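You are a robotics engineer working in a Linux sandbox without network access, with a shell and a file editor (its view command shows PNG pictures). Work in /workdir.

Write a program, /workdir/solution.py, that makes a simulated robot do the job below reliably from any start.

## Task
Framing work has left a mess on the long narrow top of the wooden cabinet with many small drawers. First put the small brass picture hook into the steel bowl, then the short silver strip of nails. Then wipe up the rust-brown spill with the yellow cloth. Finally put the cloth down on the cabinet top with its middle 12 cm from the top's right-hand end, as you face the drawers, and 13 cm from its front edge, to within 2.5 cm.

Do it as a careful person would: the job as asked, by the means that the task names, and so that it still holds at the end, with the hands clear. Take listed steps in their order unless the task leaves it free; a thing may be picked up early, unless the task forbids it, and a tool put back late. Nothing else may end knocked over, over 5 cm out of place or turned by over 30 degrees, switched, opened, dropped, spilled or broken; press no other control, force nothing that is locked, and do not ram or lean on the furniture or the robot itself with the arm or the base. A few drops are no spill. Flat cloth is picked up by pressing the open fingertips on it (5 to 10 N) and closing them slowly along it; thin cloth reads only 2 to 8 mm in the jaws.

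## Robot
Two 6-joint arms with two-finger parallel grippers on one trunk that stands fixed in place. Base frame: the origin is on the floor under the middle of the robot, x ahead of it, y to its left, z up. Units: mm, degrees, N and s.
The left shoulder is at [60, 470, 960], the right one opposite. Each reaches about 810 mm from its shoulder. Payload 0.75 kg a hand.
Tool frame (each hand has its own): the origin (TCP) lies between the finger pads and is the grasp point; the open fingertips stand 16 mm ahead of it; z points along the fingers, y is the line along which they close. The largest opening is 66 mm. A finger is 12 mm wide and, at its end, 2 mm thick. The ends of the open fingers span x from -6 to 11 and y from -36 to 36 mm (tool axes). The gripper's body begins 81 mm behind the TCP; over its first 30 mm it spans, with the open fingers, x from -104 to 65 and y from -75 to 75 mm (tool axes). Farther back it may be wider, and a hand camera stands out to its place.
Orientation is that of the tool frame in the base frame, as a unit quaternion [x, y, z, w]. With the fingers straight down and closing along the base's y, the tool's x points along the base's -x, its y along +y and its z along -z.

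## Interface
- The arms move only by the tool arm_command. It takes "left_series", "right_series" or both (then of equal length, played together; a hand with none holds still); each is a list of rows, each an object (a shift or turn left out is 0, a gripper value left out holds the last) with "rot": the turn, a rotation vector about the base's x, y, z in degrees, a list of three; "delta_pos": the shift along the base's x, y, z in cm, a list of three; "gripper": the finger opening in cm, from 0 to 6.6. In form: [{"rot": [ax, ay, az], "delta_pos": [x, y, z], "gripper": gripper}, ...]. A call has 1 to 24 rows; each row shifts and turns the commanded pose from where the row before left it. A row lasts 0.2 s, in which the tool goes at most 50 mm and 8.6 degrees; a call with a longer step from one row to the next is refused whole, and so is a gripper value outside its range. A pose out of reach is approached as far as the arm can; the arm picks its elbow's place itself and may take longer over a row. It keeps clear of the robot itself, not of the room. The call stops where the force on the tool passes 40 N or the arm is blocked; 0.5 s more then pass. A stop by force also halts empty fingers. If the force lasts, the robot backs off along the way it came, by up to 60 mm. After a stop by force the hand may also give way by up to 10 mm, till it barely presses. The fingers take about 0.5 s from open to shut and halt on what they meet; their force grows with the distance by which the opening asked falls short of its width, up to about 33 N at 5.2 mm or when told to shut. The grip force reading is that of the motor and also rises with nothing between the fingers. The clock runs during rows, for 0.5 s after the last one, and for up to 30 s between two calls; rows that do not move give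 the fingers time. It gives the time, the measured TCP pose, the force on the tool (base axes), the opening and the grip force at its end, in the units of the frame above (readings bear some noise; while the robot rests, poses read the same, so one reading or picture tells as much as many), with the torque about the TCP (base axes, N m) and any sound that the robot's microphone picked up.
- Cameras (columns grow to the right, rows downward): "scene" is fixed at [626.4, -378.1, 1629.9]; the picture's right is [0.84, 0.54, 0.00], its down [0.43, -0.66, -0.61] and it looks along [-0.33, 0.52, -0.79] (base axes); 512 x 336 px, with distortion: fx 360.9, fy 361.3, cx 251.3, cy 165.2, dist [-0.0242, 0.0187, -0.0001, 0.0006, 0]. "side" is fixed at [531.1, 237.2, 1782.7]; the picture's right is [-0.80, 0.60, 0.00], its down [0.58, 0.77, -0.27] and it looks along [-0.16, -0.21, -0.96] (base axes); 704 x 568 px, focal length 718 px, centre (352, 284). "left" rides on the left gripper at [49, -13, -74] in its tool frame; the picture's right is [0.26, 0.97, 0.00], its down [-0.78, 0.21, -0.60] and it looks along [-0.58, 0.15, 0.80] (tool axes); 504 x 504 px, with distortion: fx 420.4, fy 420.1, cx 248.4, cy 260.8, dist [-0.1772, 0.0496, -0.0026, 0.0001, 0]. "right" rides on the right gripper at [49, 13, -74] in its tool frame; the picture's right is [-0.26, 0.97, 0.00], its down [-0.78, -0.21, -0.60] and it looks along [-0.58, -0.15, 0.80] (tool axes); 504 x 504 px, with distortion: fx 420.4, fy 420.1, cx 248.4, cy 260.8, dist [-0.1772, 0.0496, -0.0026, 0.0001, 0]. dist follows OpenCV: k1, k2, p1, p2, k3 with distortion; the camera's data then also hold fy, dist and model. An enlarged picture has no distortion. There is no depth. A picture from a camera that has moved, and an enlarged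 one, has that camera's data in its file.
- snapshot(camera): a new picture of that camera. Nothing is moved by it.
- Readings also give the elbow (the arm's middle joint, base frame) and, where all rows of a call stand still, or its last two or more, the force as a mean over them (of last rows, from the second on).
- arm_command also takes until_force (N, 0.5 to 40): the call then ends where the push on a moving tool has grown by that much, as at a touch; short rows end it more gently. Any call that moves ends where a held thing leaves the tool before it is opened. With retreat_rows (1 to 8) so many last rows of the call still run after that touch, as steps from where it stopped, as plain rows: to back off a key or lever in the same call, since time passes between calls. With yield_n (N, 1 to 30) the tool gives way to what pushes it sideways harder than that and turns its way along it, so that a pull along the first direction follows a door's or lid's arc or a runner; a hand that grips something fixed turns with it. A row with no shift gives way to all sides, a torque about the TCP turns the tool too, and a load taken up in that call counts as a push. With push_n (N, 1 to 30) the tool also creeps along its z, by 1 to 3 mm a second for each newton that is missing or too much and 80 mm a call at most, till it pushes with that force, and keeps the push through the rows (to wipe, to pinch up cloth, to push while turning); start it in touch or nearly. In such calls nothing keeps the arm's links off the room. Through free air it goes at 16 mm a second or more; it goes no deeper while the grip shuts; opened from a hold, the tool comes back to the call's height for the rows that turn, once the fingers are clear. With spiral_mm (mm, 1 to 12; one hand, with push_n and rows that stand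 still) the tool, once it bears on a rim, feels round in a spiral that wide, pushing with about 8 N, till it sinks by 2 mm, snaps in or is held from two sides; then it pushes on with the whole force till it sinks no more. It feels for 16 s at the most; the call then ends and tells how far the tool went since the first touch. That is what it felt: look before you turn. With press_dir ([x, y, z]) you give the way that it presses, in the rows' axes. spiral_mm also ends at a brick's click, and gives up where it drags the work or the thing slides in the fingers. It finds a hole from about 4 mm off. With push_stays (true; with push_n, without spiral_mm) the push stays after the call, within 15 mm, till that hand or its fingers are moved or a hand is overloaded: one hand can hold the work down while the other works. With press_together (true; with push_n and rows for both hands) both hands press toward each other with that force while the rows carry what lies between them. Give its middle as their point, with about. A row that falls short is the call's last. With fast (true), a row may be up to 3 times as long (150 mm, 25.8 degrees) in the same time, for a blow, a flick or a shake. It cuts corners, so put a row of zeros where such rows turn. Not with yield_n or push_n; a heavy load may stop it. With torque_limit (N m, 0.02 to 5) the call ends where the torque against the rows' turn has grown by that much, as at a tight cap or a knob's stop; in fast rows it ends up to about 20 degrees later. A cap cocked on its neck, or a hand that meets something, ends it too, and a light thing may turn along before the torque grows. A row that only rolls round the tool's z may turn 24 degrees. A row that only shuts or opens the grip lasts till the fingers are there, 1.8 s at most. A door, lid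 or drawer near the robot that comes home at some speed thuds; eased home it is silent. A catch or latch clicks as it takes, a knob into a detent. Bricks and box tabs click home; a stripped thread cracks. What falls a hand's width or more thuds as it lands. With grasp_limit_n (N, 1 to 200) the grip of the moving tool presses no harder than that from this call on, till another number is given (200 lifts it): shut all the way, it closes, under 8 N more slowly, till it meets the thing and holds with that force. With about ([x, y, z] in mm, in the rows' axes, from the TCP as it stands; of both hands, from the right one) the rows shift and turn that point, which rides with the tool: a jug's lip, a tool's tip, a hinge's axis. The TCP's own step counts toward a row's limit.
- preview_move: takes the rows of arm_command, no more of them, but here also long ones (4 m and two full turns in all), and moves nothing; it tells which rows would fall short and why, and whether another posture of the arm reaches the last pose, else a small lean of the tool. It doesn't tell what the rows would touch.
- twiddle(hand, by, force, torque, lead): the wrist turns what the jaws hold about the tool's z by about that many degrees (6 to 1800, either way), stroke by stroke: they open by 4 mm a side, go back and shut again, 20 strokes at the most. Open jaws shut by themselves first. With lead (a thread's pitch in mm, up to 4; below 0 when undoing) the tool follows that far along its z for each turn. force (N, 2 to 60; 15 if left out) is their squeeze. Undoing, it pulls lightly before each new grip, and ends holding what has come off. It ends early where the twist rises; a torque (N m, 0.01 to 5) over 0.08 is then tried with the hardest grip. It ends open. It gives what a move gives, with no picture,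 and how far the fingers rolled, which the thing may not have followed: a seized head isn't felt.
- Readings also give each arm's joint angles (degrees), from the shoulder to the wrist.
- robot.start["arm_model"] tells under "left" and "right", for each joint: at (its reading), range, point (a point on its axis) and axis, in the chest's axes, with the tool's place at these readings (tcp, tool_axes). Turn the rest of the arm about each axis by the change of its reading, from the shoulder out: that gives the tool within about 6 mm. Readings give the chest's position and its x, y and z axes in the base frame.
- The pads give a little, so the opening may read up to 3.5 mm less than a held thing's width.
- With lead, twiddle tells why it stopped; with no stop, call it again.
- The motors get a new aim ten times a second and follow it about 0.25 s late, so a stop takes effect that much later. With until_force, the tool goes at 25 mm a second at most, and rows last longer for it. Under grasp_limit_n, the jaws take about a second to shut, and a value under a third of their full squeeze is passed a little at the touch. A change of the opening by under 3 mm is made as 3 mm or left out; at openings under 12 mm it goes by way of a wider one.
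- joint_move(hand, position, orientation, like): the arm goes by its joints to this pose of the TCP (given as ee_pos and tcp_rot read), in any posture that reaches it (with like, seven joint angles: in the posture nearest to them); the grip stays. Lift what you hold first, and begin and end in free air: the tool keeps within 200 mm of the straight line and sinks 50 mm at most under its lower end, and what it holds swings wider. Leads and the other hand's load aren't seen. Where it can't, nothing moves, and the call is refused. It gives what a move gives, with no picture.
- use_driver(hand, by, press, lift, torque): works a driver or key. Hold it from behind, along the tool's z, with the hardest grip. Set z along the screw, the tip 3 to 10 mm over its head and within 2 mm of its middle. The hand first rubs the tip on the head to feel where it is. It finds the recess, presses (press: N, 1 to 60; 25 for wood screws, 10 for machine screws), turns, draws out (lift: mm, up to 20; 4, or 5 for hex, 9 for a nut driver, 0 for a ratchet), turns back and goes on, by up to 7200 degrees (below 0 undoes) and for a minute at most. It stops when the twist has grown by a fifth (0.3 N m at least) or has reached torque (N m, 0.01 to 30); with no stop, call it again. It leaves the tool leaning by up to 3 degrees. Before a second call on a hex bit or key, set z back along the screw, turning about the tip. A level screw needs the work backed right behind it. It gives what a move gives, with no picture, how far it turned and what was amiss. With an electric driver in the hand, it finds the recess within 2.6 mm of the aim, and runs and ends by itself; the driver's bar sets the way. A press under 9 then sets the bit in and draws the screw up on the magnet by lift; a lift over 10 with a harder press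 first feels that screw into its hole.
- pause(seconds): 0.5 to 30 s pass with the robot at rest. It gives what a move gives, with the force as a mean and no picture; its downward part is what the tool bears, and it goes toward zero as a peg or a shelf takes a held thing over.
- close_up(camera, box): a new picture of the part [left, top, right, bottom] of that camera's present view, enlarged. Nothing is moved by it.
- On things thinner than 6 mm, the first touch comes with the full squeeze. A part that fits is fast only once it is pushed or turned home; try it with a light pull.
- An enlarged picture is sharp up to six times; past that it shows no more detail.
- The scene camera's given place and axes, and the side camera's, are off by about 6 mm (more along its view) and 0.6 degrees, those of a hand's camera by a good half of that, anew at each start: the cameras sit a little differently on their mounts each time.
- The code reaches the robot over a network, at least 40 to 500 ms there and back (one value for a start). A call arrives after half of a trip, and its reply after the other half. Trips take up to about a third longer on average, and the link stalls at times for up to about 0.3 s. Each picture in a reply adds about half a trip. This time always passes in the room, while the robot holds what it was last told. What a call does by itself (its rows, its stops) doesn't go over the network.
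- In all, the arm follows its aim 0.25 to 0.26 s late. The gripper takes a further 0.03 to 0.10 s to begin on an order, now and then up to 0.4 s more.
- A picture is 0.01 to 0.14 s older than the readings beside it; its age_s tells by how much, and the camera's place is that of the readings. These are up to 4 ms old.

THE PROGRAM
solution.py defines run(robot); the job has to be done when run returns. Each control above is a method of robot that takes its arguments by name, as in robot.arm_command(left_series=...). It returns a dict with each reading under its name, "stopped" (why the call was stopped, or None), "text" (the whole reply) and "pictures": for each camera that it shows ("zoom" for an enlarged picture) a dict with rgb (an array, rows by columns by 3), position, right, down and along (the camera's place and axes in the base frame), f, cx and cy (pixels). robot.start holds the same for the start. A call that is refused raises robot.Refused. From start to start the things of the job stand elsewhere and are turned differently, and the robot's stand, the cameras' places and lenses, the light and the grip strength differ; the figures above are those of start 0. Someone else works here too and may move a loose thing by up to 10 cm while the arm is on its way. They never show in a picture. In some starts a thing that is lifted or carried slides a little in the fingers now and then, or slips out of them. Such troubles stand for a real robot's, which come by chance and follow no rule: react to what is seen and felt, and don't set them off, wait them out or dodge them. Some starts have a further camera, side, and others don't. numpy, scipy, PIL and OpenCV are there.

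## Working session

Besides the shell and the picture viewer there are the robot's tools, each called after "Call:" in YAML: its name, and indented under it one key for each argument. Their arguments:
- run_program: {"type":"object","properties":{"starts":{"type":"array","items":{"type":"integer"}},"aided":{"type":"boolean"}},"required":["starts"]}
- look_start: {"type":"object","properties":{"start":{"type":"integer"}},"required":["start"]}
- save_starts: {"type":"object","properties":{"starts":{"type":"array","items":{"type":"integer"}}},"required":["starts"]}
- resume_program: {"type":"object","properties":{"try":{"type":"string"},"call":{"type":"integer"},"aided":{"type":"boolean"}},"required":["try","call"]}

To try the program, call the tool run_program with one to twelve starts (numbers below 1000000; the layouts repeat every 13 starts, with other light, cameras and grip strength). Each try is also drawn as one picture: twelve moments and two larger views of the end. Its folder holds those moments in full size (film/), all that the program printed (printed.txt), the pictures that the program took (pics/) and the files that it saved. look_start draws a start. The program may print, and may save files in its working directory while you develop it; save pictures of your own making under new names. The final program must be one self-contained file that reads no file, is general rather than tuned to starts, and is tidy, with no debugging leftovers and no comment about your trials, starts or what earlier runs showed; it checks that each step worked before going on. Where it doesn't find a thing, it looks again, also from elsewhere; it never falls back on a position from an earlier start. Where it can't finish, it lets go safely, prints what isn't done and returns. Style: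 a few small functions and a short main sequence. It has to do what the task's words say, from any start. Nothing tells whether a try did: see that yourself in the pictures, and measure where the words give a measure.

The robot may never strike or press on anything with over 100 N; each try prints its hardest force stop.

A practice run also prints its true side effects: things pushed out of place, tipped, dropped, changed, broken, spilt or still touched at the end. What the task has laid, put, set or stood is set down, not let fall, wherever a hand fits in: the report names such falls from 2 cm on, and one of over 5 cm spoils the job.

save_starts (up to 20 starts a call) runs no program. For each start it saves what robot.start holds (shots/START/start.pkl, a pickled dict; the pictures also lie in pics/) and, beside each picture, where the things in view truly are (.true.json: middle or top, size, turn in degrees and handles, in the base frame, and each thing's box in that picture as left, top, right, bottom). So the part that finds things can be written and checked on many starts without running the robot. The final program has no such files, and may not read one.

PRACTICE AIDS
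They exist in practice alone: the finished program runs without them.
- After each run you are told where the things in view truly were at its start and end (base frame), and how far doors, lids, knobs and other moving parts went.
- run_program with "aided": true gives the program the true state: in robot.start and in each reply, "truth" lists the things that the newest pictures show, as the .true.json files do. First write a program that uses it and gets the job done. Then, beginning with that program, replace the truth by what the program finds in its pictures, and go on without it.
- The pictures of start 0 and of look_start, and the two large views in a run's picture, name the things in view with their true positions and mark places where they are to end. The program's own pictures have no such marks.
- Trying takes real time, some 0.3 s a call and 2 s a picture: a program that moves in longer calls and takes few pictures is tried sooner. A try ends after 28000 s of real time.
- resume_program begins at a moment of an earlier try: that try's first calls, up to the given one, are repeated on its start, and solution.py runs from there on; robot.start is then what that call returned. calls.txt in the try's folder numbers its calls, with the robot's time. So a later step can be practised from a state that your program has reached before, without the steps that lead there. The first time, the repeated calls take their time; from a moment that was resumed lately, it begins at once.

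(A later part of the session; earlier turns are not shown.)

Call:
run_program:
  starts: [202,300,301,302,303,304,305,307,308,309,310,311]
  aided: true

```text
start 202: the program ran to its end; ended at 205 s after 127 calls; force stops 0; side effects: none; picture: runs/029_start202/film.png
truly, at the start (base frame, mm): picture hook middle [394.0, 68.0, 865.0], turned -129.0 degrees; weighing bowl middle [442.0, 223.0, 888.0], turned -142.0 degrees; nail strip middle [444.0, -68.0, 863.0], turned -5.0 degrees; chamois cloth middle [493.0, -173.0, 859.0], its own corners [[415.0, -90.0, 864.0], [410.0, -246.0, 859.0], [567.0, -254.0, 860.0], [572.0, -96.0, 859.0]], 100% lying open; glaze library top top [490.0, 450.0, 858.0], turned -90.0 degrees; deep teal drawer middle [447.0, 55.0, 780.0], slid to 0.0 (shut 0.0, open 172.0); deep cream drawer middle [447.0, -103.0, 780.0], slid to 0.0 (shut 0.0, open 172.0); deep black drawer middle [447.0, 213.0, 780.0], slid to 0.0 (shut 0.0, open 172.0); deep grey drawer middle [447.0, -261.0, 780.0], slid to 0.0 (shut 0.0, open 172.0)
truly, at the end (base frame, mm): picture hook middle [461.0, 244.0, 871.0], turned -23.0 degrees; weighing bowl middle [445.0, 226.0, 888.0], turned -141.0 degrees; nail strip middle [446.0, 218.0, 869.0], turned -33.0 degrees; chamois cloth middle [487.0, -243.0, 861.0], its own corners [[412.0, -165.0, 861.0], [401.0, -309.0, 860.0], [554.0, -327.0, 859.0], [568.0, -171.0, 859.0]], 98% lying open; glaze library top top [490.0, 450.0, 858.0], turned -90.0 degrees; deep teal drawer middle [447.0, 55.0, 780.0], slid to 0.0 (shut 0.0, open 172.0); deep black drawer middle [447.0, 213.0, 780.0], slid to 0.0 (shut 0.0, open 172.0); deep grey drawer middle [447.0, -261.0, 780.0], slid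 to 0.0 (shut 0.0, open 172.0); deep cream drawer middle [447.0, -103.0, 780.0], slid to 0.0 (shut 0.0, open 172.0); deep red drawer middle [447.0, 371.0, 780.0], slid to 0.0 (shut 0.0, open 172.0); mid teal drawer middle [447.0, 55.0, 687.0], slid to 0.0 (shut 0.0, open 172.0); mid black drawer middle [447.0, 213.0, 687.0], slid to 0.0 (shut 0.0, open 172.0)
truly, parts that move: deep teal drawer slides from 0 (shut) to 172 (open) mm: 0 at the start, 0 to 0 on the way, 0 at the end; deep cream drawer slides from 0 (shut) to 172 (open) mm: 0 at the start, 0 to 0 on the way, 0 at the end; deep black drawer slides from 0 (shut) to 172 (open) mm: 0 at the start, 0 to 0 on the way, 0 at the end; deep grey drawer slides from 0 (shut) to 172 (open) mm: 0 at the start, 0 to 0 on the way, 0 at the end; mid grey drawer slides from 0 (shut) to 172 (open) mm: 0 at the start, 0 to 0 on the way, 0 at the end; mid cream drawer slides from 0 (shut) to 172 (open) mm: 0 at the start, 0 to 0 on the way, 0 at the end; soft grey drawer slides from 0 (shut) to 172 (open) mm: 0 at the start, 0 to 0 on the way, 0 at the end; deep red drawer slides from 0 (shut) to 172 (open) mm: 0 at the start, 0 to 0 on the way, 0 at the end
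All done.

start 300: the program ran to its end; ended at 116 s after 82 calls; force stops 0; side effects: picture hook on the floor; picture: runs/029_start300/film.png
truly, at the start (base frame, mm): picture hook middle [473.0, 122.0, 865.0], turned 140.0 degrees; weighing bowl middle [577.0, 275.0, 888.0], turned 91.0 degrees; nail strip middle [423.0, 54.0, 863.0], turned -111.0 degrees; chamois cloth middle [543.0, -123.0, 859.0], its own corners [[465.0, -40.0, 864.0], [460.0, -196.0, 859.0], [617.0, -204.0, 860.0], [622.0, -47.0, 859.0]], 100% lying open; glaze library top top [540.0, 500.0, 858.0], turned -90.0 degrees; deep teal drawer middle [497.0, 105.0, 780.0], slid to 0.0 (shut 0.0, open 172.0); deep black drawer middle [497.0, 263.0, 780.0], slid to 0.0 (shut 0.0, open 172.0); deep cream drawer middle [497.0, -53.0, 780.0], slid to 0.0 (shut 0.0, open 172.0); deep grey drawer middle [497.0, -211.0, 780.0], slid to 0.0 (shut 0.0, open 172.0)
truly, at the end (base frame, mm): weighing bowl middle [577.0, 275.0, 888.0], turned 91.0 degrees; nail strip middle [423.0, 54.0, 863.0], turned -111.0 degrees; chamois cloth middle [543.0, -123.0, 859.0], its own corners [[465.0, -40.0, 864.0], [460.0, -196.0, 859.0], [617.0, -204.0, 860.0], [622.0, -47.0, 859.0]], 100% lying open; glaze library top top [540.0, 500.0, 858.0], turned -90.0 degrees; deep black drawer middle [497.0, 263.0, 780.0], slid to 0.0 (shut 0.0, open 172.0); rolling pin middle [760.0, 300.0, 886.0], turned 92.0 degrees; deep red drawer middle [497.0, 421.0, 780.0], slid to 0.0 (shut 0.0, open 172.0); dipping tongs leg middle [541.0, 521.0, 862.0], turned to 0.0 degrees (shut 0.0, open 40.0); dipping tongs middle [538.0, 524.0, 862.0], turned -90.0 degrees; deep teal drawer middle [497.0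, 105.0, 780.0], slid to 0.0 (shut 0.0, open 172.0); mid teal drawer middle [497.0, 105.0, 687.0], slid to 0.0 (shut 0.0, open 172.0); deep yellow drawer middle [497.0, 579.0, 780.0], slid to 0.0 (shut 0.0, open 172.0); deep grey drawer middle [497.0, -211.0, 780.0], slid to 0.0 (shut 0.0, open 172.0); deep cream drawer middle [497.0, -53.0, 780.0], slid to 0.0 (shut 0.0, open 172.0); soft black drawer middle [497.0, 263.0, 594.0], slid to 0.0 (shut 0.0, open 172.0)
truly, parts that move: deep teal drawer slides from 0 (shut) to 172 (open) mm: 0 at the start, 0 to 0 on the way, 0 at the end; deep black drawer slides from 0 (shut) to 172 (open) mm: 0 at the start, 0 to 0 on the way, 0 at the end; deep cream drawer slides from 0 (shut) to 172 (open) mm: 0 at the start, 0 to 0 on the way, 0 at the end; deep grey drawer slides from 0 (shut) to 172 (open) mm: 0 at the start, 0 to 0 on the way, 0 at the end; mid grey drawer slides from 0 (shut) to 172 (open) mm: 0 at the start, 0 to 0 on the way, 0 at the end; mid cream drawer slides from 0 (shut) to 172 (open) mm: 0 at the start, 0 to 0 on the way, 0 at the end; mid teal drawer slides from 0 (shut) to 172 (open) mm: 0 at the start, 0 to 0 on the way, 0 at the end; mid black drawer slides from 0 (shut) to 172 (open) mm: 0 at the start, 0 to 0 on the way, 0 at the end
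Stopped: the picture hook couldn't be found or held. Not done: put the picture hook into the bowl; put the strip of nails into the bowl; wipe up the spill; put the cloth in its place

start 301: the program ran to its end; ended at 250 s after 152 calls; force stops 0; side effects: none; picture: runs/029_start301/film.png
truly, at the start (base frame, mm): picture hook middle [417.0, 108.0, 865.0], turned 178.0 degrees; weighing bowl middle [431.0, 312.0, 888.0], turned 93.0 degrees; nail strip middle [460.0, 9.0, 863.0], turned -180.0 degrees; chamois cloth middle [493.0, -123.0, 859.0], its own corners [[415.0, -40.0, 864.0], [410.0, -196.0, 859.0], [567.0, -204.0, 860.0], [572.0, -47.0, 859.0]], 100% lying open; glaze library top top [490.0, 500.0, 858.0], turned -90.0 degrees; deep teal drawer middle [447.0, 105.0, 780.0], slid to 0.0 (shut 0.0, open 172.0); deep black drawer middle [447.0, 263.0, 780.0], slid to 0.0 (shut 0.0, open 172.0); deep cream drawer middle [447.0, -53.0, 780.0], slid to 0.0 (shut 0.0, open 172.0); deep grey drawer middle [447.0, -211.0, 780.0], slid to 0.0 (shut 0.0, open 172.0); deep red drawer middle [447.0, 421.0, 780.0], slid to 0.0 (shut 0.0, open 172.0); mid teal drawer middle [447.0, 105.0, 687.0], slid to 0.0 (shut 0.0, open 172.0)
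truly, at the end (base frame, mm): picture hook middle [445.0, 319.0, 871.0], turned 141.0 degrees; weighing bowl middle [430.0, 310.0, 888.0], turned 93.0 degrees; nail strip middle [421.0, 305.0, 869.0], turned 157.0 degrees; chamois cloth middle [484.0, -190.0, 864.0], its own corners [[415.0, -114.0, 861.0], [392.0, -246.0, 869.0], [534.0, -278.0, 860.0], [571.0, -126.0, 859.0]], 92% lying open; glaze library top top [490.0, 500.0, 858.0], turned -90.0 degrees; deep teal drawer middle [447.0, 105.0, 780.0], slid to 0.0 (shut 0.0, open 172.0); deep grey drawer middle [447.0, -211.0, 780.0], slid to 0.0 (shut 0.0, open 172.0); deep black drawer middle [447.0, 263.0, 780.0], slid to 0.0 (shut 0.0, open 172.0); deep cream drawer middle [447.0, -53.0, 780.0], slid to 0.0 (shut 0.0, open 172.0); mid teal drawer middle [447.0, 105.0, 687.0], slid to 0.0 (shut 0.0, open 172.0)
truly, parts that move: deep teal drawer slides from 0 (shut) to 172 (open) mm: 0 at the start, 0 to 0 on the way, 0 at the end; deep black drawer slides from 0 (shut) to 172 (open) mm: 0 at the start, 0 to 0 on the way, 0 at the end; deep cream drawer slides from 0 (shut) to 172 (open) mm: 0 at the start, 0 to 0 on the way, 0 at the end; deep grey drawer slides from 0 (shut) to 172 (open) mm: 0 at the start, 0 to 0 on the way, 0 at the end; deep red drawer slides from 0 (shut) to 172 (open) mm: 0 at the start, 0 to 0 on the way, 0 at the end; mid teal drawer slides from 0 (shut) to 172 (open) mm: 0 at the start, 0 to 0 on the way, 0 at the end; mid grey drawer slides from 0 (shut) to 172 (open) mm: 0 at the start, 0 to 0 on the way, 0 at the end; mid cream drawer slides from 0 (shut) to 172 (open) mm: 0 at the start, 0 to 0 on the way, 0 at the end
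All done.

start 302: the program ran to its end; ended at 215 s after 134 calls; force stops 0; side effects: none; picture: runs/029_start302/film.png
truly, at the start (base frame, mm): picture hook middle [465.0, 173.0, 865.0], turned 0.0 degrees; weighing bowl middle [476.0, 282.0, 888.0], turned -44.0 degrees; nail strip middle [481.0, 12.0, 863.0], turned -57.0 degrees; chamois cloth middle [543.0, -123.0, 859.0], its own corners [[465.0, -40.0, 864.0], [460.0, -196.0, 859.0], [617.0, -204.0, 860.0], [622.0, -46.0, 859.0]], 100% lying open; glaze library top top [540.0, 500.0, 858.0], turned -90.0 degrees; deep cream drawer middle [497.0, -53.0, 780.0], slid to 0.0 (shut 0.0, open 172.0); deep teal drawer middle [497.0, 105.0, 780.0], slid to 0.0 (shut 0.0, open 172.0); deep grey drawer middle [497.0, -211.0, 780.0], slid to 0.0 (shut 0.0, open 172.0); deep black drawer middle [497.0, 263.0, 780.0], slid to 0.0 (shut 0.0, open 172.0)
truly, at the end (base frame, mm): picture hook middle [472.0, 296.0, 871.0], turned -26.0 degrees; weighing bowl middle [474.0, 281.0, 888.0], turned -43.0 degrees; nail strip middle [466.0, 272.0, 869.0], turned -26.0 degrees; chamois cloth middle [540.0, -193.0, 861.0], its own corners [[461.0, -116.0, 862.0], [457.0, -263.0, 859.0], [612.0, -273.0, 859.0], [617.0, -116.0, 859.0]], 99% lying open; glaze library top top [540.0, 500.0, 858.0], turned -90.0 degrees; deep teal drawer middle [497.0, 105.0, 780.0], slid to 0.0 (shut 0.0, open 172.0); deep grey drawer middle [497.0, -211.0, 780.0], slid to 0.0 (shut 0.0, open 172.0); deep black drawer middle [497.0, 263.0, 780.0], slid to 0.0 (shut 0.0, open 172.0); deep cream drawer middle [497.0, -53.0, 780.0], slid to 0.0 (shut 0.0, open 172.0)
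truly, parts that move: deep cream drawer slides from 0 (shut) to 172 (open) mm: 0 at the start, 0 to 0 on the way, 0 at the end; deep teal drawer slides from 0 (shut) to 172 (open) mm: 0 at the start, 0 to 0 on the way, 0 at the end; deep grey drawer slides from 0 (shut) to 172 (open) mm: 0 at the start, 0 to 0 on the way, 0 at the end; deep black drawer slides from 0 (shut) to 172 (open) mm: 0 at the start, 0 to 0 on the way, 0 at the end; mid grey drawer slides from 0 (shut) to 172 (open) mm: 0 at the start, 0 to 0 on the way, 0 at the end; mid cream drawer slides from 0 (shut) to 172 (open) mm: 0 at the start, 0 to 0 on the way, 0 at the end; mid teal drawer slides from 0 (shut) to 172 (open) mm: 0 at the start, 0 to 0 on the way, 0 at the end; mid black drawer slides from 0 (shut) to 172 (open) mm: 0 at the start, 0 to 0 on the way, 0 at the end
All done.

start 303: the program ran to its end; ended at 204 s after 121 calls; force stops 0; side effects: none; picture: runs/029_start303/film.png
truly, at the start (base frame, mm): picture hook middle [435.0, 77.0, 865.0], turned 149.0 degrees; weighing bowl middle [469.0, 208.0, 888.0], turned -136.0 degrees; nail strip middle [403.0, 9.0, 863.0], turned -156.0 degrees; chamois cloth middle [493.0, -173.0, 859.0], its own corners [[415.0, -90.0, 864.0], [410.0, -246.0, 859.0], [567.0, -254.0, 860.0], [572.0, -97.0, 859.0]], 100% lying open; glaze library top top [490.0, 450.0, 858.0], turned -90.0 degrees; deep cream drawer middle [447.0, -103.0, 780.0], slid to 0.0 (shut 0.0, open 172.0); deep teal drawer middle [447.0, 55.0, 780.0], slid to 0.0 (shut 0.0, open 172.0); deep black drawer middle [447.0, 213.0, 780.0], slid to 0.0 (shut 0.0, open 172.0); deep grey drawer middle [447.0, -261.0, 780.0], slid to 0.0 (shut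 0.0, open 172.0)
truly, at the end (base frame, mm): picture hook middle [472.0, 219.0, 871.0], turned 149.0 degrees; weighing bowl middle [467.0, 207.0, 888.0], turned -135.0 degrees; nail strip middle [462.0, 201.0, 869.0], turned 148.0 degrees; chamois cloth middle [496.0, -234.0, 861.0], its own corners [[425.0, -150.0, 862.0], [411.0, -304.0, 859.0], [567.0, -316.0, 860.0], [572.0, -159.0, 860.0]], 99% lying open; glaze library top top [490.0, 450.0, 858.0], turned -90.0 degrees; deep teal drawer middle [447.0, 55.0, 780.0], slid to 0.0 (shut 0.0, open 172.0); deep black drawer middle [447.0, 213.0, 780.0], slid to 0.0 (shut 0.0, open 172.0); deep grey drawer middle [447.0, -261.0, 780.0], slid to 0.0 (shut 0.0, open 172.0); deep cream drawer middle [447.0, -103.0, 780.0], slid to 0.0 (shut 0.0, open 172.0); deep red drawer middle [447.0, 371.0, 780.0], slid to 0.0 (shut 0.0, open 172.0); mid teal drawer middle [447.0, 55.0, 687.0], slid to 0.0 (shut 0.0, open 172.0)
truly, parts that move: deep cream drawer slides from 0 (shut) to 172 (open) mm: 0 at the start, 0 to 0 on the way, 0 at the end; deep teal drawer slides from 0 (shut) to 172 (open) mm: 0 at the start, 0 to 0 on the way, 0 at the end; deep black drawer slides from 0 (shut) to 172 (open) mm: 0 at the start, 0 to 0 on the way, 0 at the end; deep grey drawer slides from 0 (shut) to 172 (open) mm: 0 at the start, 0 to 0 on the way, 0 at the end; mid grey drawer slides from 0 (shut) to 172 (open) mm: 0 at the start, 0 to 0 on the way, 0 at the end; mid cream drawer slides from 0 (shut) to 172 (open) mm: 0 at the start, 0 to 0 on the way, 0 at the end; soft grey drawer slides from 0 (shut) to 172 (open) mm: 0 at the start, 0 to 0 on the way, 0 at the end; deep red drawer slides from 0 (shut) to 172 (open) mm: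 0 at the start, 0 to 0 on the way, 0 at the end
All done.

start 304: the program ran to its end; ended at 222 s after 127 calls; force stops 0; side effects: none; picture: runs/029_start304/film.png
truly, at the start (base frame, mm): picture hook middle [380.0, 231.0, 865.0], turned 40.0 degrees; weighing bowl middle [533.0, 204.0, 888.0], turned -17.0 degrees; nail strip middle [386.0, -9.0, 863.0], turned 50.0 degrees; chamois cloth middle [493.0, -123.0, 859.0], its own corners [[415.0, -40.0, 864.0], [410.0, -196.0, 859.0], [567.0, -204.0, 860.0], [572.0, -46.0, 859.0]], 100% lying open; glaze library top top [490.0, 500.0, 858.0], turned -90.0 degrees; deep cream drawer middle [447.0, -53.0, 780.0], slid to 0.0 (shut 0.0, open 172.0); deep grey drawer middle [447.0, -211.0, 780.0], slid to 0.0 (shut 0.0, open 172.0); deep black drawer middle [447.0, 263.0, 780.0], slid to 0.0 (shut 0.0, open 172.0); deep teal drawer middle [447.0, 105.0, 780.0], slid to 0.0 (shut 0.0, open 172.0); deep red drawer middle [447.0, 421.0, 780.0], slid to 0.0 (shut 0.0, open 172.0)
truly, at the end (base frame, mm): picture hook middle [548.0, 227.0, 871.0], turned -18.0 degrees; weighing bowl middle [538.0, 210.0, 888.0], turned -16.0 degrees; nail strip middle [546.0, 197.0, 869.0], turned 152.0 degrees; chamois cloth middle [491.0, -189.0, 864.0], its own corners [[433.0, -99.0, 863.0], [402.0, -252.0, 859.0], [557.0, -273.0, 859.0], [566.0, -120.0, 883.0]], 95% lying open; glaze library top top [490.0, 500.0, 858.0], turned -90.0 degrees; deep teal drawer middle [447.0, 105.0, 780.0], slid to 0.0 (shut 0.0, open 172.0); deep black drawer middle [447.0, 263.0, 780.0], slid to 0.0 (shut 0.0, open 172.0); deep grey drawer middle [447.0, -211.0, 780.0], slid to 0.0 (shut 0.0, open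 172.0); deep cream drawer middle [447.0, -53.0, 780.0], slid to 0.0 (shut 0.0, open 172.0); mid teal drawer middle [447.0, 105.0, 687.0], slid to 0.0 (shut 0.0, open 172.0)
truly, parts that move: deep cream drawer slides from 0 (shut) to 172 (open) mm: 0 at the start, 0 to 0 on the way, 0 at the end; deep grey drawer slides from 0 (shut) to 172 (open) mm: 0 at the start, 0 to 0 on the way, 0 at the end; deep black drawer slides from 0 (shut) to 172 (open) mm: 0 at the start, 0 to 0 on the way, 0 at the end; deep teal drawer slides from 0 (shut) to 172 (open) mm: 0 at the start, 0 to 0 on the way, 0 at the end; deep red drawer slides from 0 (shut) to 172 (open) mm: 0 at the start, 0 to 0 on the way, 0 at the end; mid grey drawer slides from 0 (shut) to 172 (open) mm: 0 at the start, 0 to 0 on the way, 0 at the end; mid cream drawer slides from 0 (shut) to 172 (open) mm: 0 at the start, 0 to 0 on the way, 0 at the end; mid teal drawer slides from 0 (shut) to 172 (open) mm: 0 at the start, 0 to 0 on the way, 0 at the end
All done.

start 305: the program ran to its end; ended at 191 s after 123 calls; force stops 0; side effects: none; picture: runs/029_start305/film.png
truly, at the start (base frame, mm): picture hook middle [427.0, 187.0, 865.0], turned 27.0 degrees; weighing bowl middle [559.0, 206.0, 888.0], turned 121.0 degrees; nail strip middle [452.0, -72.0, 863.0], turned -22.0 degrees; chamois cloth middle [543.0, -173.0, 859.0], its own corners [[465.0, -90.0, 864.0], [460.0, -246.0, 859.0], [617.0, -254.0, 860.0], [622.0, -97.0, 859.0]], 100% lying open; glaze library top top [540.0, 450.0, 858.0], turned -90.0 degrees; deep cream drawer middle [497.0, -103.0, 780.0], slid to 0.0 (shut 0.0, open 172.0); deep teal drawer middle [497.0, 55.0, 780.0], slid to 0.0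 (shut 0.0, open 172.0); deep black drawer middle [497.0, 213.0, 780.0], slid to 0.0 (shut 0.0, open 172.0); deep grey drawer middle [497.0, -261.0, 780.0], slid to 0.0 (shut 0.0, open 172.0)
truly, at the end (base frame, mm): picture hook middle [552.0, 218.0, 871.0], turned -27.0 degrees; weighing bowl middle [555.0, 204.0, 888.0], turned 122.0 degrees; nail strip middle [539.0, 200.0, 869.0], turned -24.0 degrees; chamois cloth middle [541.0, -241.0, 861.0], its own corners [[463.0, -163.0, 863.0], [461.0, -312.0, 874.0], [613.0, -321.0, 859.0], [618.0, -164.0, 859.0]], 99% lying open; glaze library top top [540.0, 450.0, 858.0], turned -90.0 degrees; deep teal drawer middle [497.0, 55.0, 780.0], slid to 0.0 (shut 0.0, open 172.0); deep black drawer middle [497.0, 213.0, 780.0], slid to 0.0 (shut 0.0, open 172.0); deep grey drawer middle [497.0, -261.0, 780.0], slid to 0.0 (shut 0.0, open 172.0); deep cream drawer middle [497.0, -103.0, 780.0], slid to 0.0 (shut 0.0, open 172.0)
truly, parts that move: deep cream drawer slides from 0 (shut) to 172 (open) mm: 0 at the start, 0 to 0 on the way, 0 at the end; deep teal drawer slides from 0 (shut) to 172 (open) mm: 0 at the start, 0 to 0 on the way, 0 at the end; deep black drawer slides from 0 (shut) to 172 (open) mm: 0 at the start, 0 to 0 on the way, 0 at the end; deep grey drawer slides from 0 (shut) to 172 (open) mm: 0 at the start, 0 to 0 on the way, 0 at the end; mid grey drawer slides from 0 (shut) to 172 (open) mm: 0 at the start, 0 to 0 on the way, 0 at the end; mid cream drawer slides from 0 (shut) to 172 (open) mm: 0 at the start, 0 to 0 on the way, 0 at the end; mid teal drawer slides from 0 (shut) to 172 (open) mm: 0 at the start, 0 to 0 on the way, 0 at the end; mid black drawer slides from 0 (shut) to 172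 (open) mm: 0 at the start, 0 to 0 on the way, 0 at the end
All done.

start 307: the program ran to its end; ended at 221 s after 122 calls; force stops 0; side effects: none; picture: runs/029_start307/film.png
truly, at the start (base frame, mm): picture hook middle [510.0, 176.0, 865.0], turned 100.0 degrees; weighing bowl middle [520.0, 287.0, 888.0], turned -111.0 degrees; nail strip middle [456.0, 32.0, 863.0], turned 125.0 degrees; chamois cloth middle [543.0, -123.0, 859.0], its own corners [[465.0, -40.0, 864.0], [460.0, -196.0, 859.0], [617.0, -204.0, 860.0], [622.0, -47.0, 859.0]], 100% lying open; glaze library top top [540.0, 500.0, 858.0], turned -90.0 degrees; deep black drawer middle [497.0, 263.0, 780.0], slid to 0.0 (shut 0.0, open 172.0); deep teal drawer middle [497.0, 105.0, 780.0], slid to 0.0 (shut 0.0, open 172.0); deep cream drawer middle [497.0, -53.0, 780.0], slid to 0.0 (shut 0.0, open 172.0); deep grey drawer middle [497.0, -211.0, 780.0], slid to 0.0 (shut 0.0, open 172.0)
truly, at the end (base frame, mm): picture hook middle [579.0, 284.0, 871.0], turned 159.0 degrees; weighing bowl middle [578.0, 273.0, 888.0], turned -108.0 degrees; nail strip middle [570.0, 263.0, 869.0], turned 161.0 degrees; chamois cloth middle [543.0, -192.0, 861.0], its own corners [[471.0, -107.0, 862.0], [457.0, -257.0, 866.0], [607.0, -278.0, 859.0], [625.0, -122.0, 859.0]], 99% lying open; glaze library top top [540.0, 500.0, 858.0], turned -90.0 degrees; deep teal drawer middle [497.0, 105.0, 780.0], slid to 0.0 (shut 0.0, open 172.0); deep grey drawer middle [497.0, -211.0, 780.0], slid to 0.0 (shut 0.0, open 172.0); deep black drawer middle [497.0, 263.0, 780.0], slid to 0.0 (shut 0.0, open 172.0); deep cream drawer middle [497.0, -53.0, 780.0], slid to 0.0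 (shut 0.0, open 172.0)
truly, parts that move: deep black drawer slides from 0 (shut) to 172 (open) mm: 0 at the start, 0 to 0 on the way, 0 at the end; deep teal drawer slides from 0 (shut) to 172 (open) mm: 0 at the start, 0 to 0 on the way, 0 at the end; deep cream drawer slides from 0 (shut) to 172 (open) mm: 0 at the start, 0 to 0 on the way, 0 at the end; deep grey drawer slides from 0 (shut) to 172 (open) mm: 0 at the start, 0 to 0 on the way, 0 at the end; mid grey drawer slides from 0 (shut) to 172 (open) mm: 0 at the start, 0 to 0 on the way, 0 at the end; mid cream drawer slides from 0 (shut) to 172 (open) mm: 0 at the start, 0 to 0 on the way, 0 at the end; mid teal drawer slides from 0 (shut) to 172 (open) mm: 0 at the start, 0 to 0 on the way, 0 at the end; mid black drawer slides from 0 (shut) to 172 (open) mm: 0 at the start, 0 to 0 on the way, 0 at the end
All done.

start 308: the program ran to its end; ended at 172 s after 113 calls; force stops 0; side effects: none; picture: runs/029_start308/film.png
truly, at the start (base frame, mm): picture hook middle [431.0, 102.0, 865.0], turned 17.0 degrees; weighing bowl middle [587.0, 189.0, 888.0], turned 48.0 degrees; nail strip middle [444.0, 34.0, 863.0], turned -59.0 degrees; chamois cloth middle [543.0, -173.0, 859.0], its own corners [[465.0, -90.0, 864.0], [460.0, -246.0, 859.0], [617.0, -254.0, 860.0], [622.0, -97.0, 859.0]], 100% lying open; glaze library top top [540.0, 450.0, 858.0], turned -90.0 degrees; deep cream drawer middle [497.0, -103.0, 780.0], slid to 0.0 (shut 0.0, open 172.0); deep teal drawer middle [497.0, 55.0, 780.0], slid to 0.0 (shut 0.0, open 172.0); deep black drawer middle [497.0, 213.0, 780.0], slid to 0.0 (shut 0.0, open 172.0); deep grey drawer middle [497.0, -261.0,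 780.0], slid to 0.0 (shut 0.0, open 172.0)
truly, at the end (base frame, mm): picture hook middle [590.0, 208.0, 871.0], turned -32.0 degrees; weighing bowl middle [585.0, 195.0, 888.0], turned 44.0 degrees; nail strip middle [580.0, 188.0, 869.0], turned -27.0 degrees; chamois cloth middle [544.0, -238.0, 861.0], its own corners [[461.0, -170.0, 861.0], [466.0, -313.0, 861.0], [620.0, -314.0, 859.0], [616.0, -157.0, 859.0]], 99% lying open; glaze library top top [540.0, 450.0, 858.0], turned -90.0 degrees; deep teal drawer middle [497.0, 55.0, 780.0], slid to 0.0 (shut 0.0, open 172.0); deep black drawer middle [497.0, 213.0, 780.0], slid to 0.0 (shut 0.0, open 172.0); deep grey drawer middle [497.0, -261.0, 780.0], slid to 0.0 (shut 0.0, open 172.0); deep cream drawer middle [497.0, -103.0, 780.0], slid to 0.0 (shut 0.0, open 172.0)
truly, parts that move: deep cream drawer slides from 0 (shut) to 172 (open) mm: 0 at the start, 0 to 0 on the way, 0 at the end; deep teal drawer slides from 0 (shut) to 172 (open) mm: 0 at the start, 0 to 0 on the way, 0 at the end; deep black drawer slides from 0 (shut) to 172 (open) mm: 0 at the start, 0 to 0 on the way, 0 at the end; deep grey drawer slides from 0 (shut) to 172 (open) mm: 0 at the start, 0 to 0 on the way, 0 at the end; mid grey drawer slides from 0 (shut) to 172 (open) mm: 0 at the start, 0 to 0 on the way, 0 at the end; mid cream drawer slides from 0 (shut) to 172 (open) mm: 0 at the start, 0 to 0 on the way, 0 at the end; mid teal drawer slides from 0 (shut) to 172 (open) mm: 0 at the start, 0 to 0 on the way, 0 at the end; mid black drawer slides from 0 (shut) to 172 (open) mm: 0 at the start, 0 to 0 on the way, 0 at the end
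All done.

start 309: the program ran to its end; ended at 178 s after 113 calls; force stops 0; side effects: none; picture: runs/029_start309/film.png
truly, at the start (base frame, mm): picture hook middle [412.0, 87.0, 865.0], turned 5.0 degrees; weighing bowl middle [487.0, 209.0, 888.0], turned -18.0 degrees; nail strip middle [385.0, 16.0, 863.0], turned 99.0 degrees; chamois cloth middle [493.0, -173.0, 859.0], its own corners [[415.0, -90.0, 864.0], [410.0, -246.0, 859.0], [567.0, -254.0, 860.0], [572.0, -97.0, 859.0]], 100% lying open; glaze library top top [490.0, 450.0, 858.0], turned -90.0 degrees; deep cream drawer middle [447.0, -103.0, 780.0], slid to 0.0 (shut 0.0, open 172.0); deep teal drawer middle [447.0, 55.0, 780.0], slid to 0.0 (shut 0.0, open 172.0); deep black drawer middle [447.0, 213.0, 780.0], slid to 0.0 (shut 0.0, open 172.0); deep grey drawer middle [447.0, -261.0, 780.0], slid to 0.0 (shut 0.0, open 172.0)
truly, at the end (base frame, mm): picture hook middle [489.0, 232.0, 871.0], turned -32.0 degrees; weighing bowl middle [487.0, 216.0, 888.0], turned -18.0 degrees; nail strip middle [483.0, 207.0, 869.0], turned 147.0 degrees; chamois cloth middle [484.0, -239.0, 865.0], its own corners [[431.0, -151.0, 863.0], [396.0, -303.0, 859.0], [551.0, -317.0, 859.0], [553.0, -165.0, 883.0]], 90% lying open; glaze library top top [490.0, 450.0, 858.0], turned -90.0 degrees; deep teal drawer middle [447.0, 55.0, 780.0], slid to 0.0 (shut 0.0, open 172.0); deep black drawer middle [447.0, 213.0, 780.0], slid to 0.0 (shut 0.0, open 172.0); deep grey drawer middle [447.0, -261.0, 780.0], slid to 0.0 (shut 0.0, open 172.0); deep cream drawer middle [447.0, -103.0, 780.0], slid to 0.0 (shut 0.0, open 172.0); deep red drawer middle [447.0, 371.0, 780.0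], slid to 0.0 (shut 0.0, open 172.0)
truly, parts that move: deep cream drawer slides from 0 (shut) to 172 (open) mm: 0 at the start, 0 to 0 on the way, 0 at the end; deep teal drawer slides from 0 (shut) to 172 (open) mm: 0 at the start, 0 to 0 on the way, 0 at the end; deep black drawer slides from 0 (shut) to 172 (open) mm: 0 at the start, 0 to 0 on the way, 0 at the end; deep grey drawer slides from 0 (shut) to 172 (open) mm: 0 at the start, 0 to 0 on the way, 0 at the end; mid grey drawer slides from 0 (shut) to 172 (open) mm: 0 at the start, 0 to 0 on the way, 0 at the end; mid cream drawer slides from 0 (shut) to 172 (open) mm: 0 at the start, 0 to 0 on the way, 0 at the end; soft grey drawer slides from 0 (shut) to 172 (open) mm: 0 at the start, 0 to 0 on the way, 0 at the end; deep red drawer slides from 0 (shut) to 172 (open) mm: 0 at the start, 0 to 0 on the way, 0 at the end
All done.

start 310: the program ran to its end; ended at 198 s after 114 calls; force stops 0; side effects: none; picture: runs/029_start310/film.png
truly, at the start (base frame, mm): picture hook middle [451.0, 78.0, 865.0], turned 65.0 degrees; weighing bowl middle [433.0, 255.0, 888.0], turned -166.0 degrees; nail strip middle [386.0, 107.0, 863.0], turned -125.0 degrees; chamois cloth middle [493.0, -173.0, 859.0], its own corners [[415.0, -90.0, 864.0], [410.0, -246.0, 859.0], [567.0, -254.0, 860.0], [572.0, -97.0, 859.0]], 100% lying open; glaze library top top [490.0, 450.0, 858.0], turned -90.0 degrees; deep cream drawer middle [447.0, -103.0, 780.0], slid to 0.0 (shut 0.0, open 172.0); deep teal drawer middle [447.0, 55.0, 780.0], slid to 0.0 (shut 0.0, open 172.0); deep black drawer middle [447.0, 213.0, 780.0], slid to 0.0 (shut 0.0, open 172.0); deep grey drawer middle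 [447.0, -261.0, 780.0], slid to 0.0 (shut 0.0, open 172.0)
truly, at the end (base frame, mm): picture hook middle [436.0, 272.0, 871.0], turned 150.0 degrees; weighing bowl middle [426.0, 257.0, 888.0], turned -168.0 degrees; nail strip middle [418.0, 250.0, 869.0], turned -29.0 degrees; chamois cloth middle [494.0, -238.0, 860.0], its own corners [[425.0, -153.0, 863.0], [407.0, -306.0, 859.0], [563.0, -322.0, 859.0], [573.0, -165.0, 859.0]], 100% lying open; glaze library top top [490.0, 450.0, 858.0], turned -90.0 degrees; deep teal drawer middle [447.0, 55.0, 780.0], slid to 0.0 (shut 0.0, open 172.0); deep black drawer middle [447.0, 213.0, 780.0], slid to 0.0 (shut 0.0, open 172.0); deep grey drawer middle [447.0, -261.0, 780.0], slid to 0.0 (shut 0.0, open 172.0); deep cream drawer middle [447.0, -103.0, 780.0], slid to 0.0 (shut 0.0, open 172.0); deep red drawer middle [447.0, 371.0, 780.0], slid to 0.0 (shut 0.0, open 172.0); mid teal drawer middle [447.0, 55.0, 687.0], slid to 0.0 (shut 0.0, open 172.0)
truly, parts that move: deep cream drawer slides from 0 (shut) to 172 (open) mm: 0 at the start, 0 to 0 on the way, 0 at the end; deep teal drawer slides from 0 (shut) to 172 (open) mm: 0 at the start, 0 to 0 on the way, 0 at the end; deep black drawer slides from 0 (shut) to 172 (open) mm: 0 at the start, 0 to 0 on the way, 0 at the end; deep grey drawer slides from 0 (shut) to 172 (open) mm: 0 at the start, 0 to 0 on the way, 0 at the end; mid grey drawer slides from 0 (shut) to 172 (open) mm: 0 at the start, 0 to 0 on the way, 0 at the end; mid cream drawer slides from 0 (shut) to 172 (open) mm: 0 at the start, 0 to 0 on the way, 0 at the end; soft grey drawer slides from 0 (shut) to 172 (open) mm: 0 at the start, 0 to 0 on the way, 0 at the end; mid teal drawer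 slides from 0 (shut) to 172 (open) mm: 0 at the start, 0 to 0 on the way, 0 at the end
All done.

start 311: the program ran to its end; ended at 194 s after 120 calls; force stops 0; side effects: none; picture: runs/029_start311/film.png
truly, at the start (base frame, mm): picture hook middle [425.0, -36.0, 865.0], turned 146.0 degrees; weighing bowl middle [416.0, 211.0, 888.0], turned -179.0 degrees; nail strip middle [400.0, 25.0, 863.0], turned 17.0 degrees; chamois cloth middle [493.0, -173.0, 859.0], its own corners [[415.0, -90.0, 864.0], [410.0, -246.0, 859.0], [567.0, -254.0, 860.0], [572.0, -97.0, 859.0]], 100% lying open; glaze library top top [490.0, 450.0, 858.0], turned -90.0 degrees; deep teal drawer middle [447.0, 55.0, 780.0], slid to 0.0 (shut 0.0, open 172.0); deep black drawer middle [447.0, 213.0, 780.0], slid to 0.0 (shut 0.0, open 172.0); deep cream drawer middle [447.0, -103.0, 780.0], slid to 0.0 (shut 0.0, open 172.0); deep grey drawer middle [447.0, -261.0, 780.0], slid to 0.0 (shut 0.0, open 172.0); mid teal drawer middle [447.0, 55.0, 687.0], slid to 0.0 (shut 0.0, open 172.0)
truly, at the end (base frame, mm): picture hook middle [422.0, 225.0, 871.0], turned 144.0 degrees; weighing bowl middle [416.0, 216.0, 888.0], turned 179.0 degrees; nail strip middle [410.0, 209.0, 869.0], turned -36.0 degrees; chamois cloth middle [488.0, -243.0, 861.0], its own corners [[409.0, -169.0, 861.0], [407.0, -316.0, 860.0], [560.0, -321.0, 859.0], [563.0, -164.0, 859.0]], 98% lying open; glaze library top top [490.0, 450.0, 858.0], turned -90.0 degrees; deep teal drawer middle [447.0, 55.0, 780.0], slid to 0.0 (shut 0.0, open 172.0); deep black drawer middle [447.0, 213.0, 780.0], slid to 0.0 (shut 0.0, open 172.0); deep grey drawer middle [447.0, -261.0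, 780.0], slid to 0.0 (shut 0.0, open 172.0); deep cream drawer middle [447.0, -103.0, 780.0], slid to 0.0 (shut 0.0, open 172.0); deep red drawer middle [447.0, 371.0, 780.0], slid to 0.0 (shut 0.0, open 172.0); mid teal drawer middle [447.0, 55.0, 687.0], slid to 0.0 (shut 0.0, open 172.0)
truly, parts that move: deep teal drawer slides from 0 (shut) to 172 (open) mm: 0 at the start, 0 to 0 on the way, 0 at the end; deep black drawer slides from 0 (shut) to 172 (open) mm: 0 at the start, 0 to 0 on the way, 0 at the end; deep cream drawer slides from 0 (shut) to 172 (open) mm: 0 at the start, 0 to 0 on the way, 0 at the end; deep grey drawer slides from 0 (shut) to 172 (open) mm: 0 at the start, 0 to 0 on the way, 0 at the end; mid teal drawer slides from 0 (shut) to 172 (open) mm: 0 at the start, 0 to 0 on the way, 0 at the end; mid grey drawer slides from 0 (shut) to 172 (open) mm: 0 at the start, 0 to 0 on the way, 0 at the end; mid cream drawer slides from 0 (shut) to 172 (open) mm: 0 at the start, 0 to 0 on the way, 0 at the end; soft grey drawer slides from 0 (shut) to 172 (open) mm: 0 at the start, 0 to 0 on the way, 0 at the end
All done.
```

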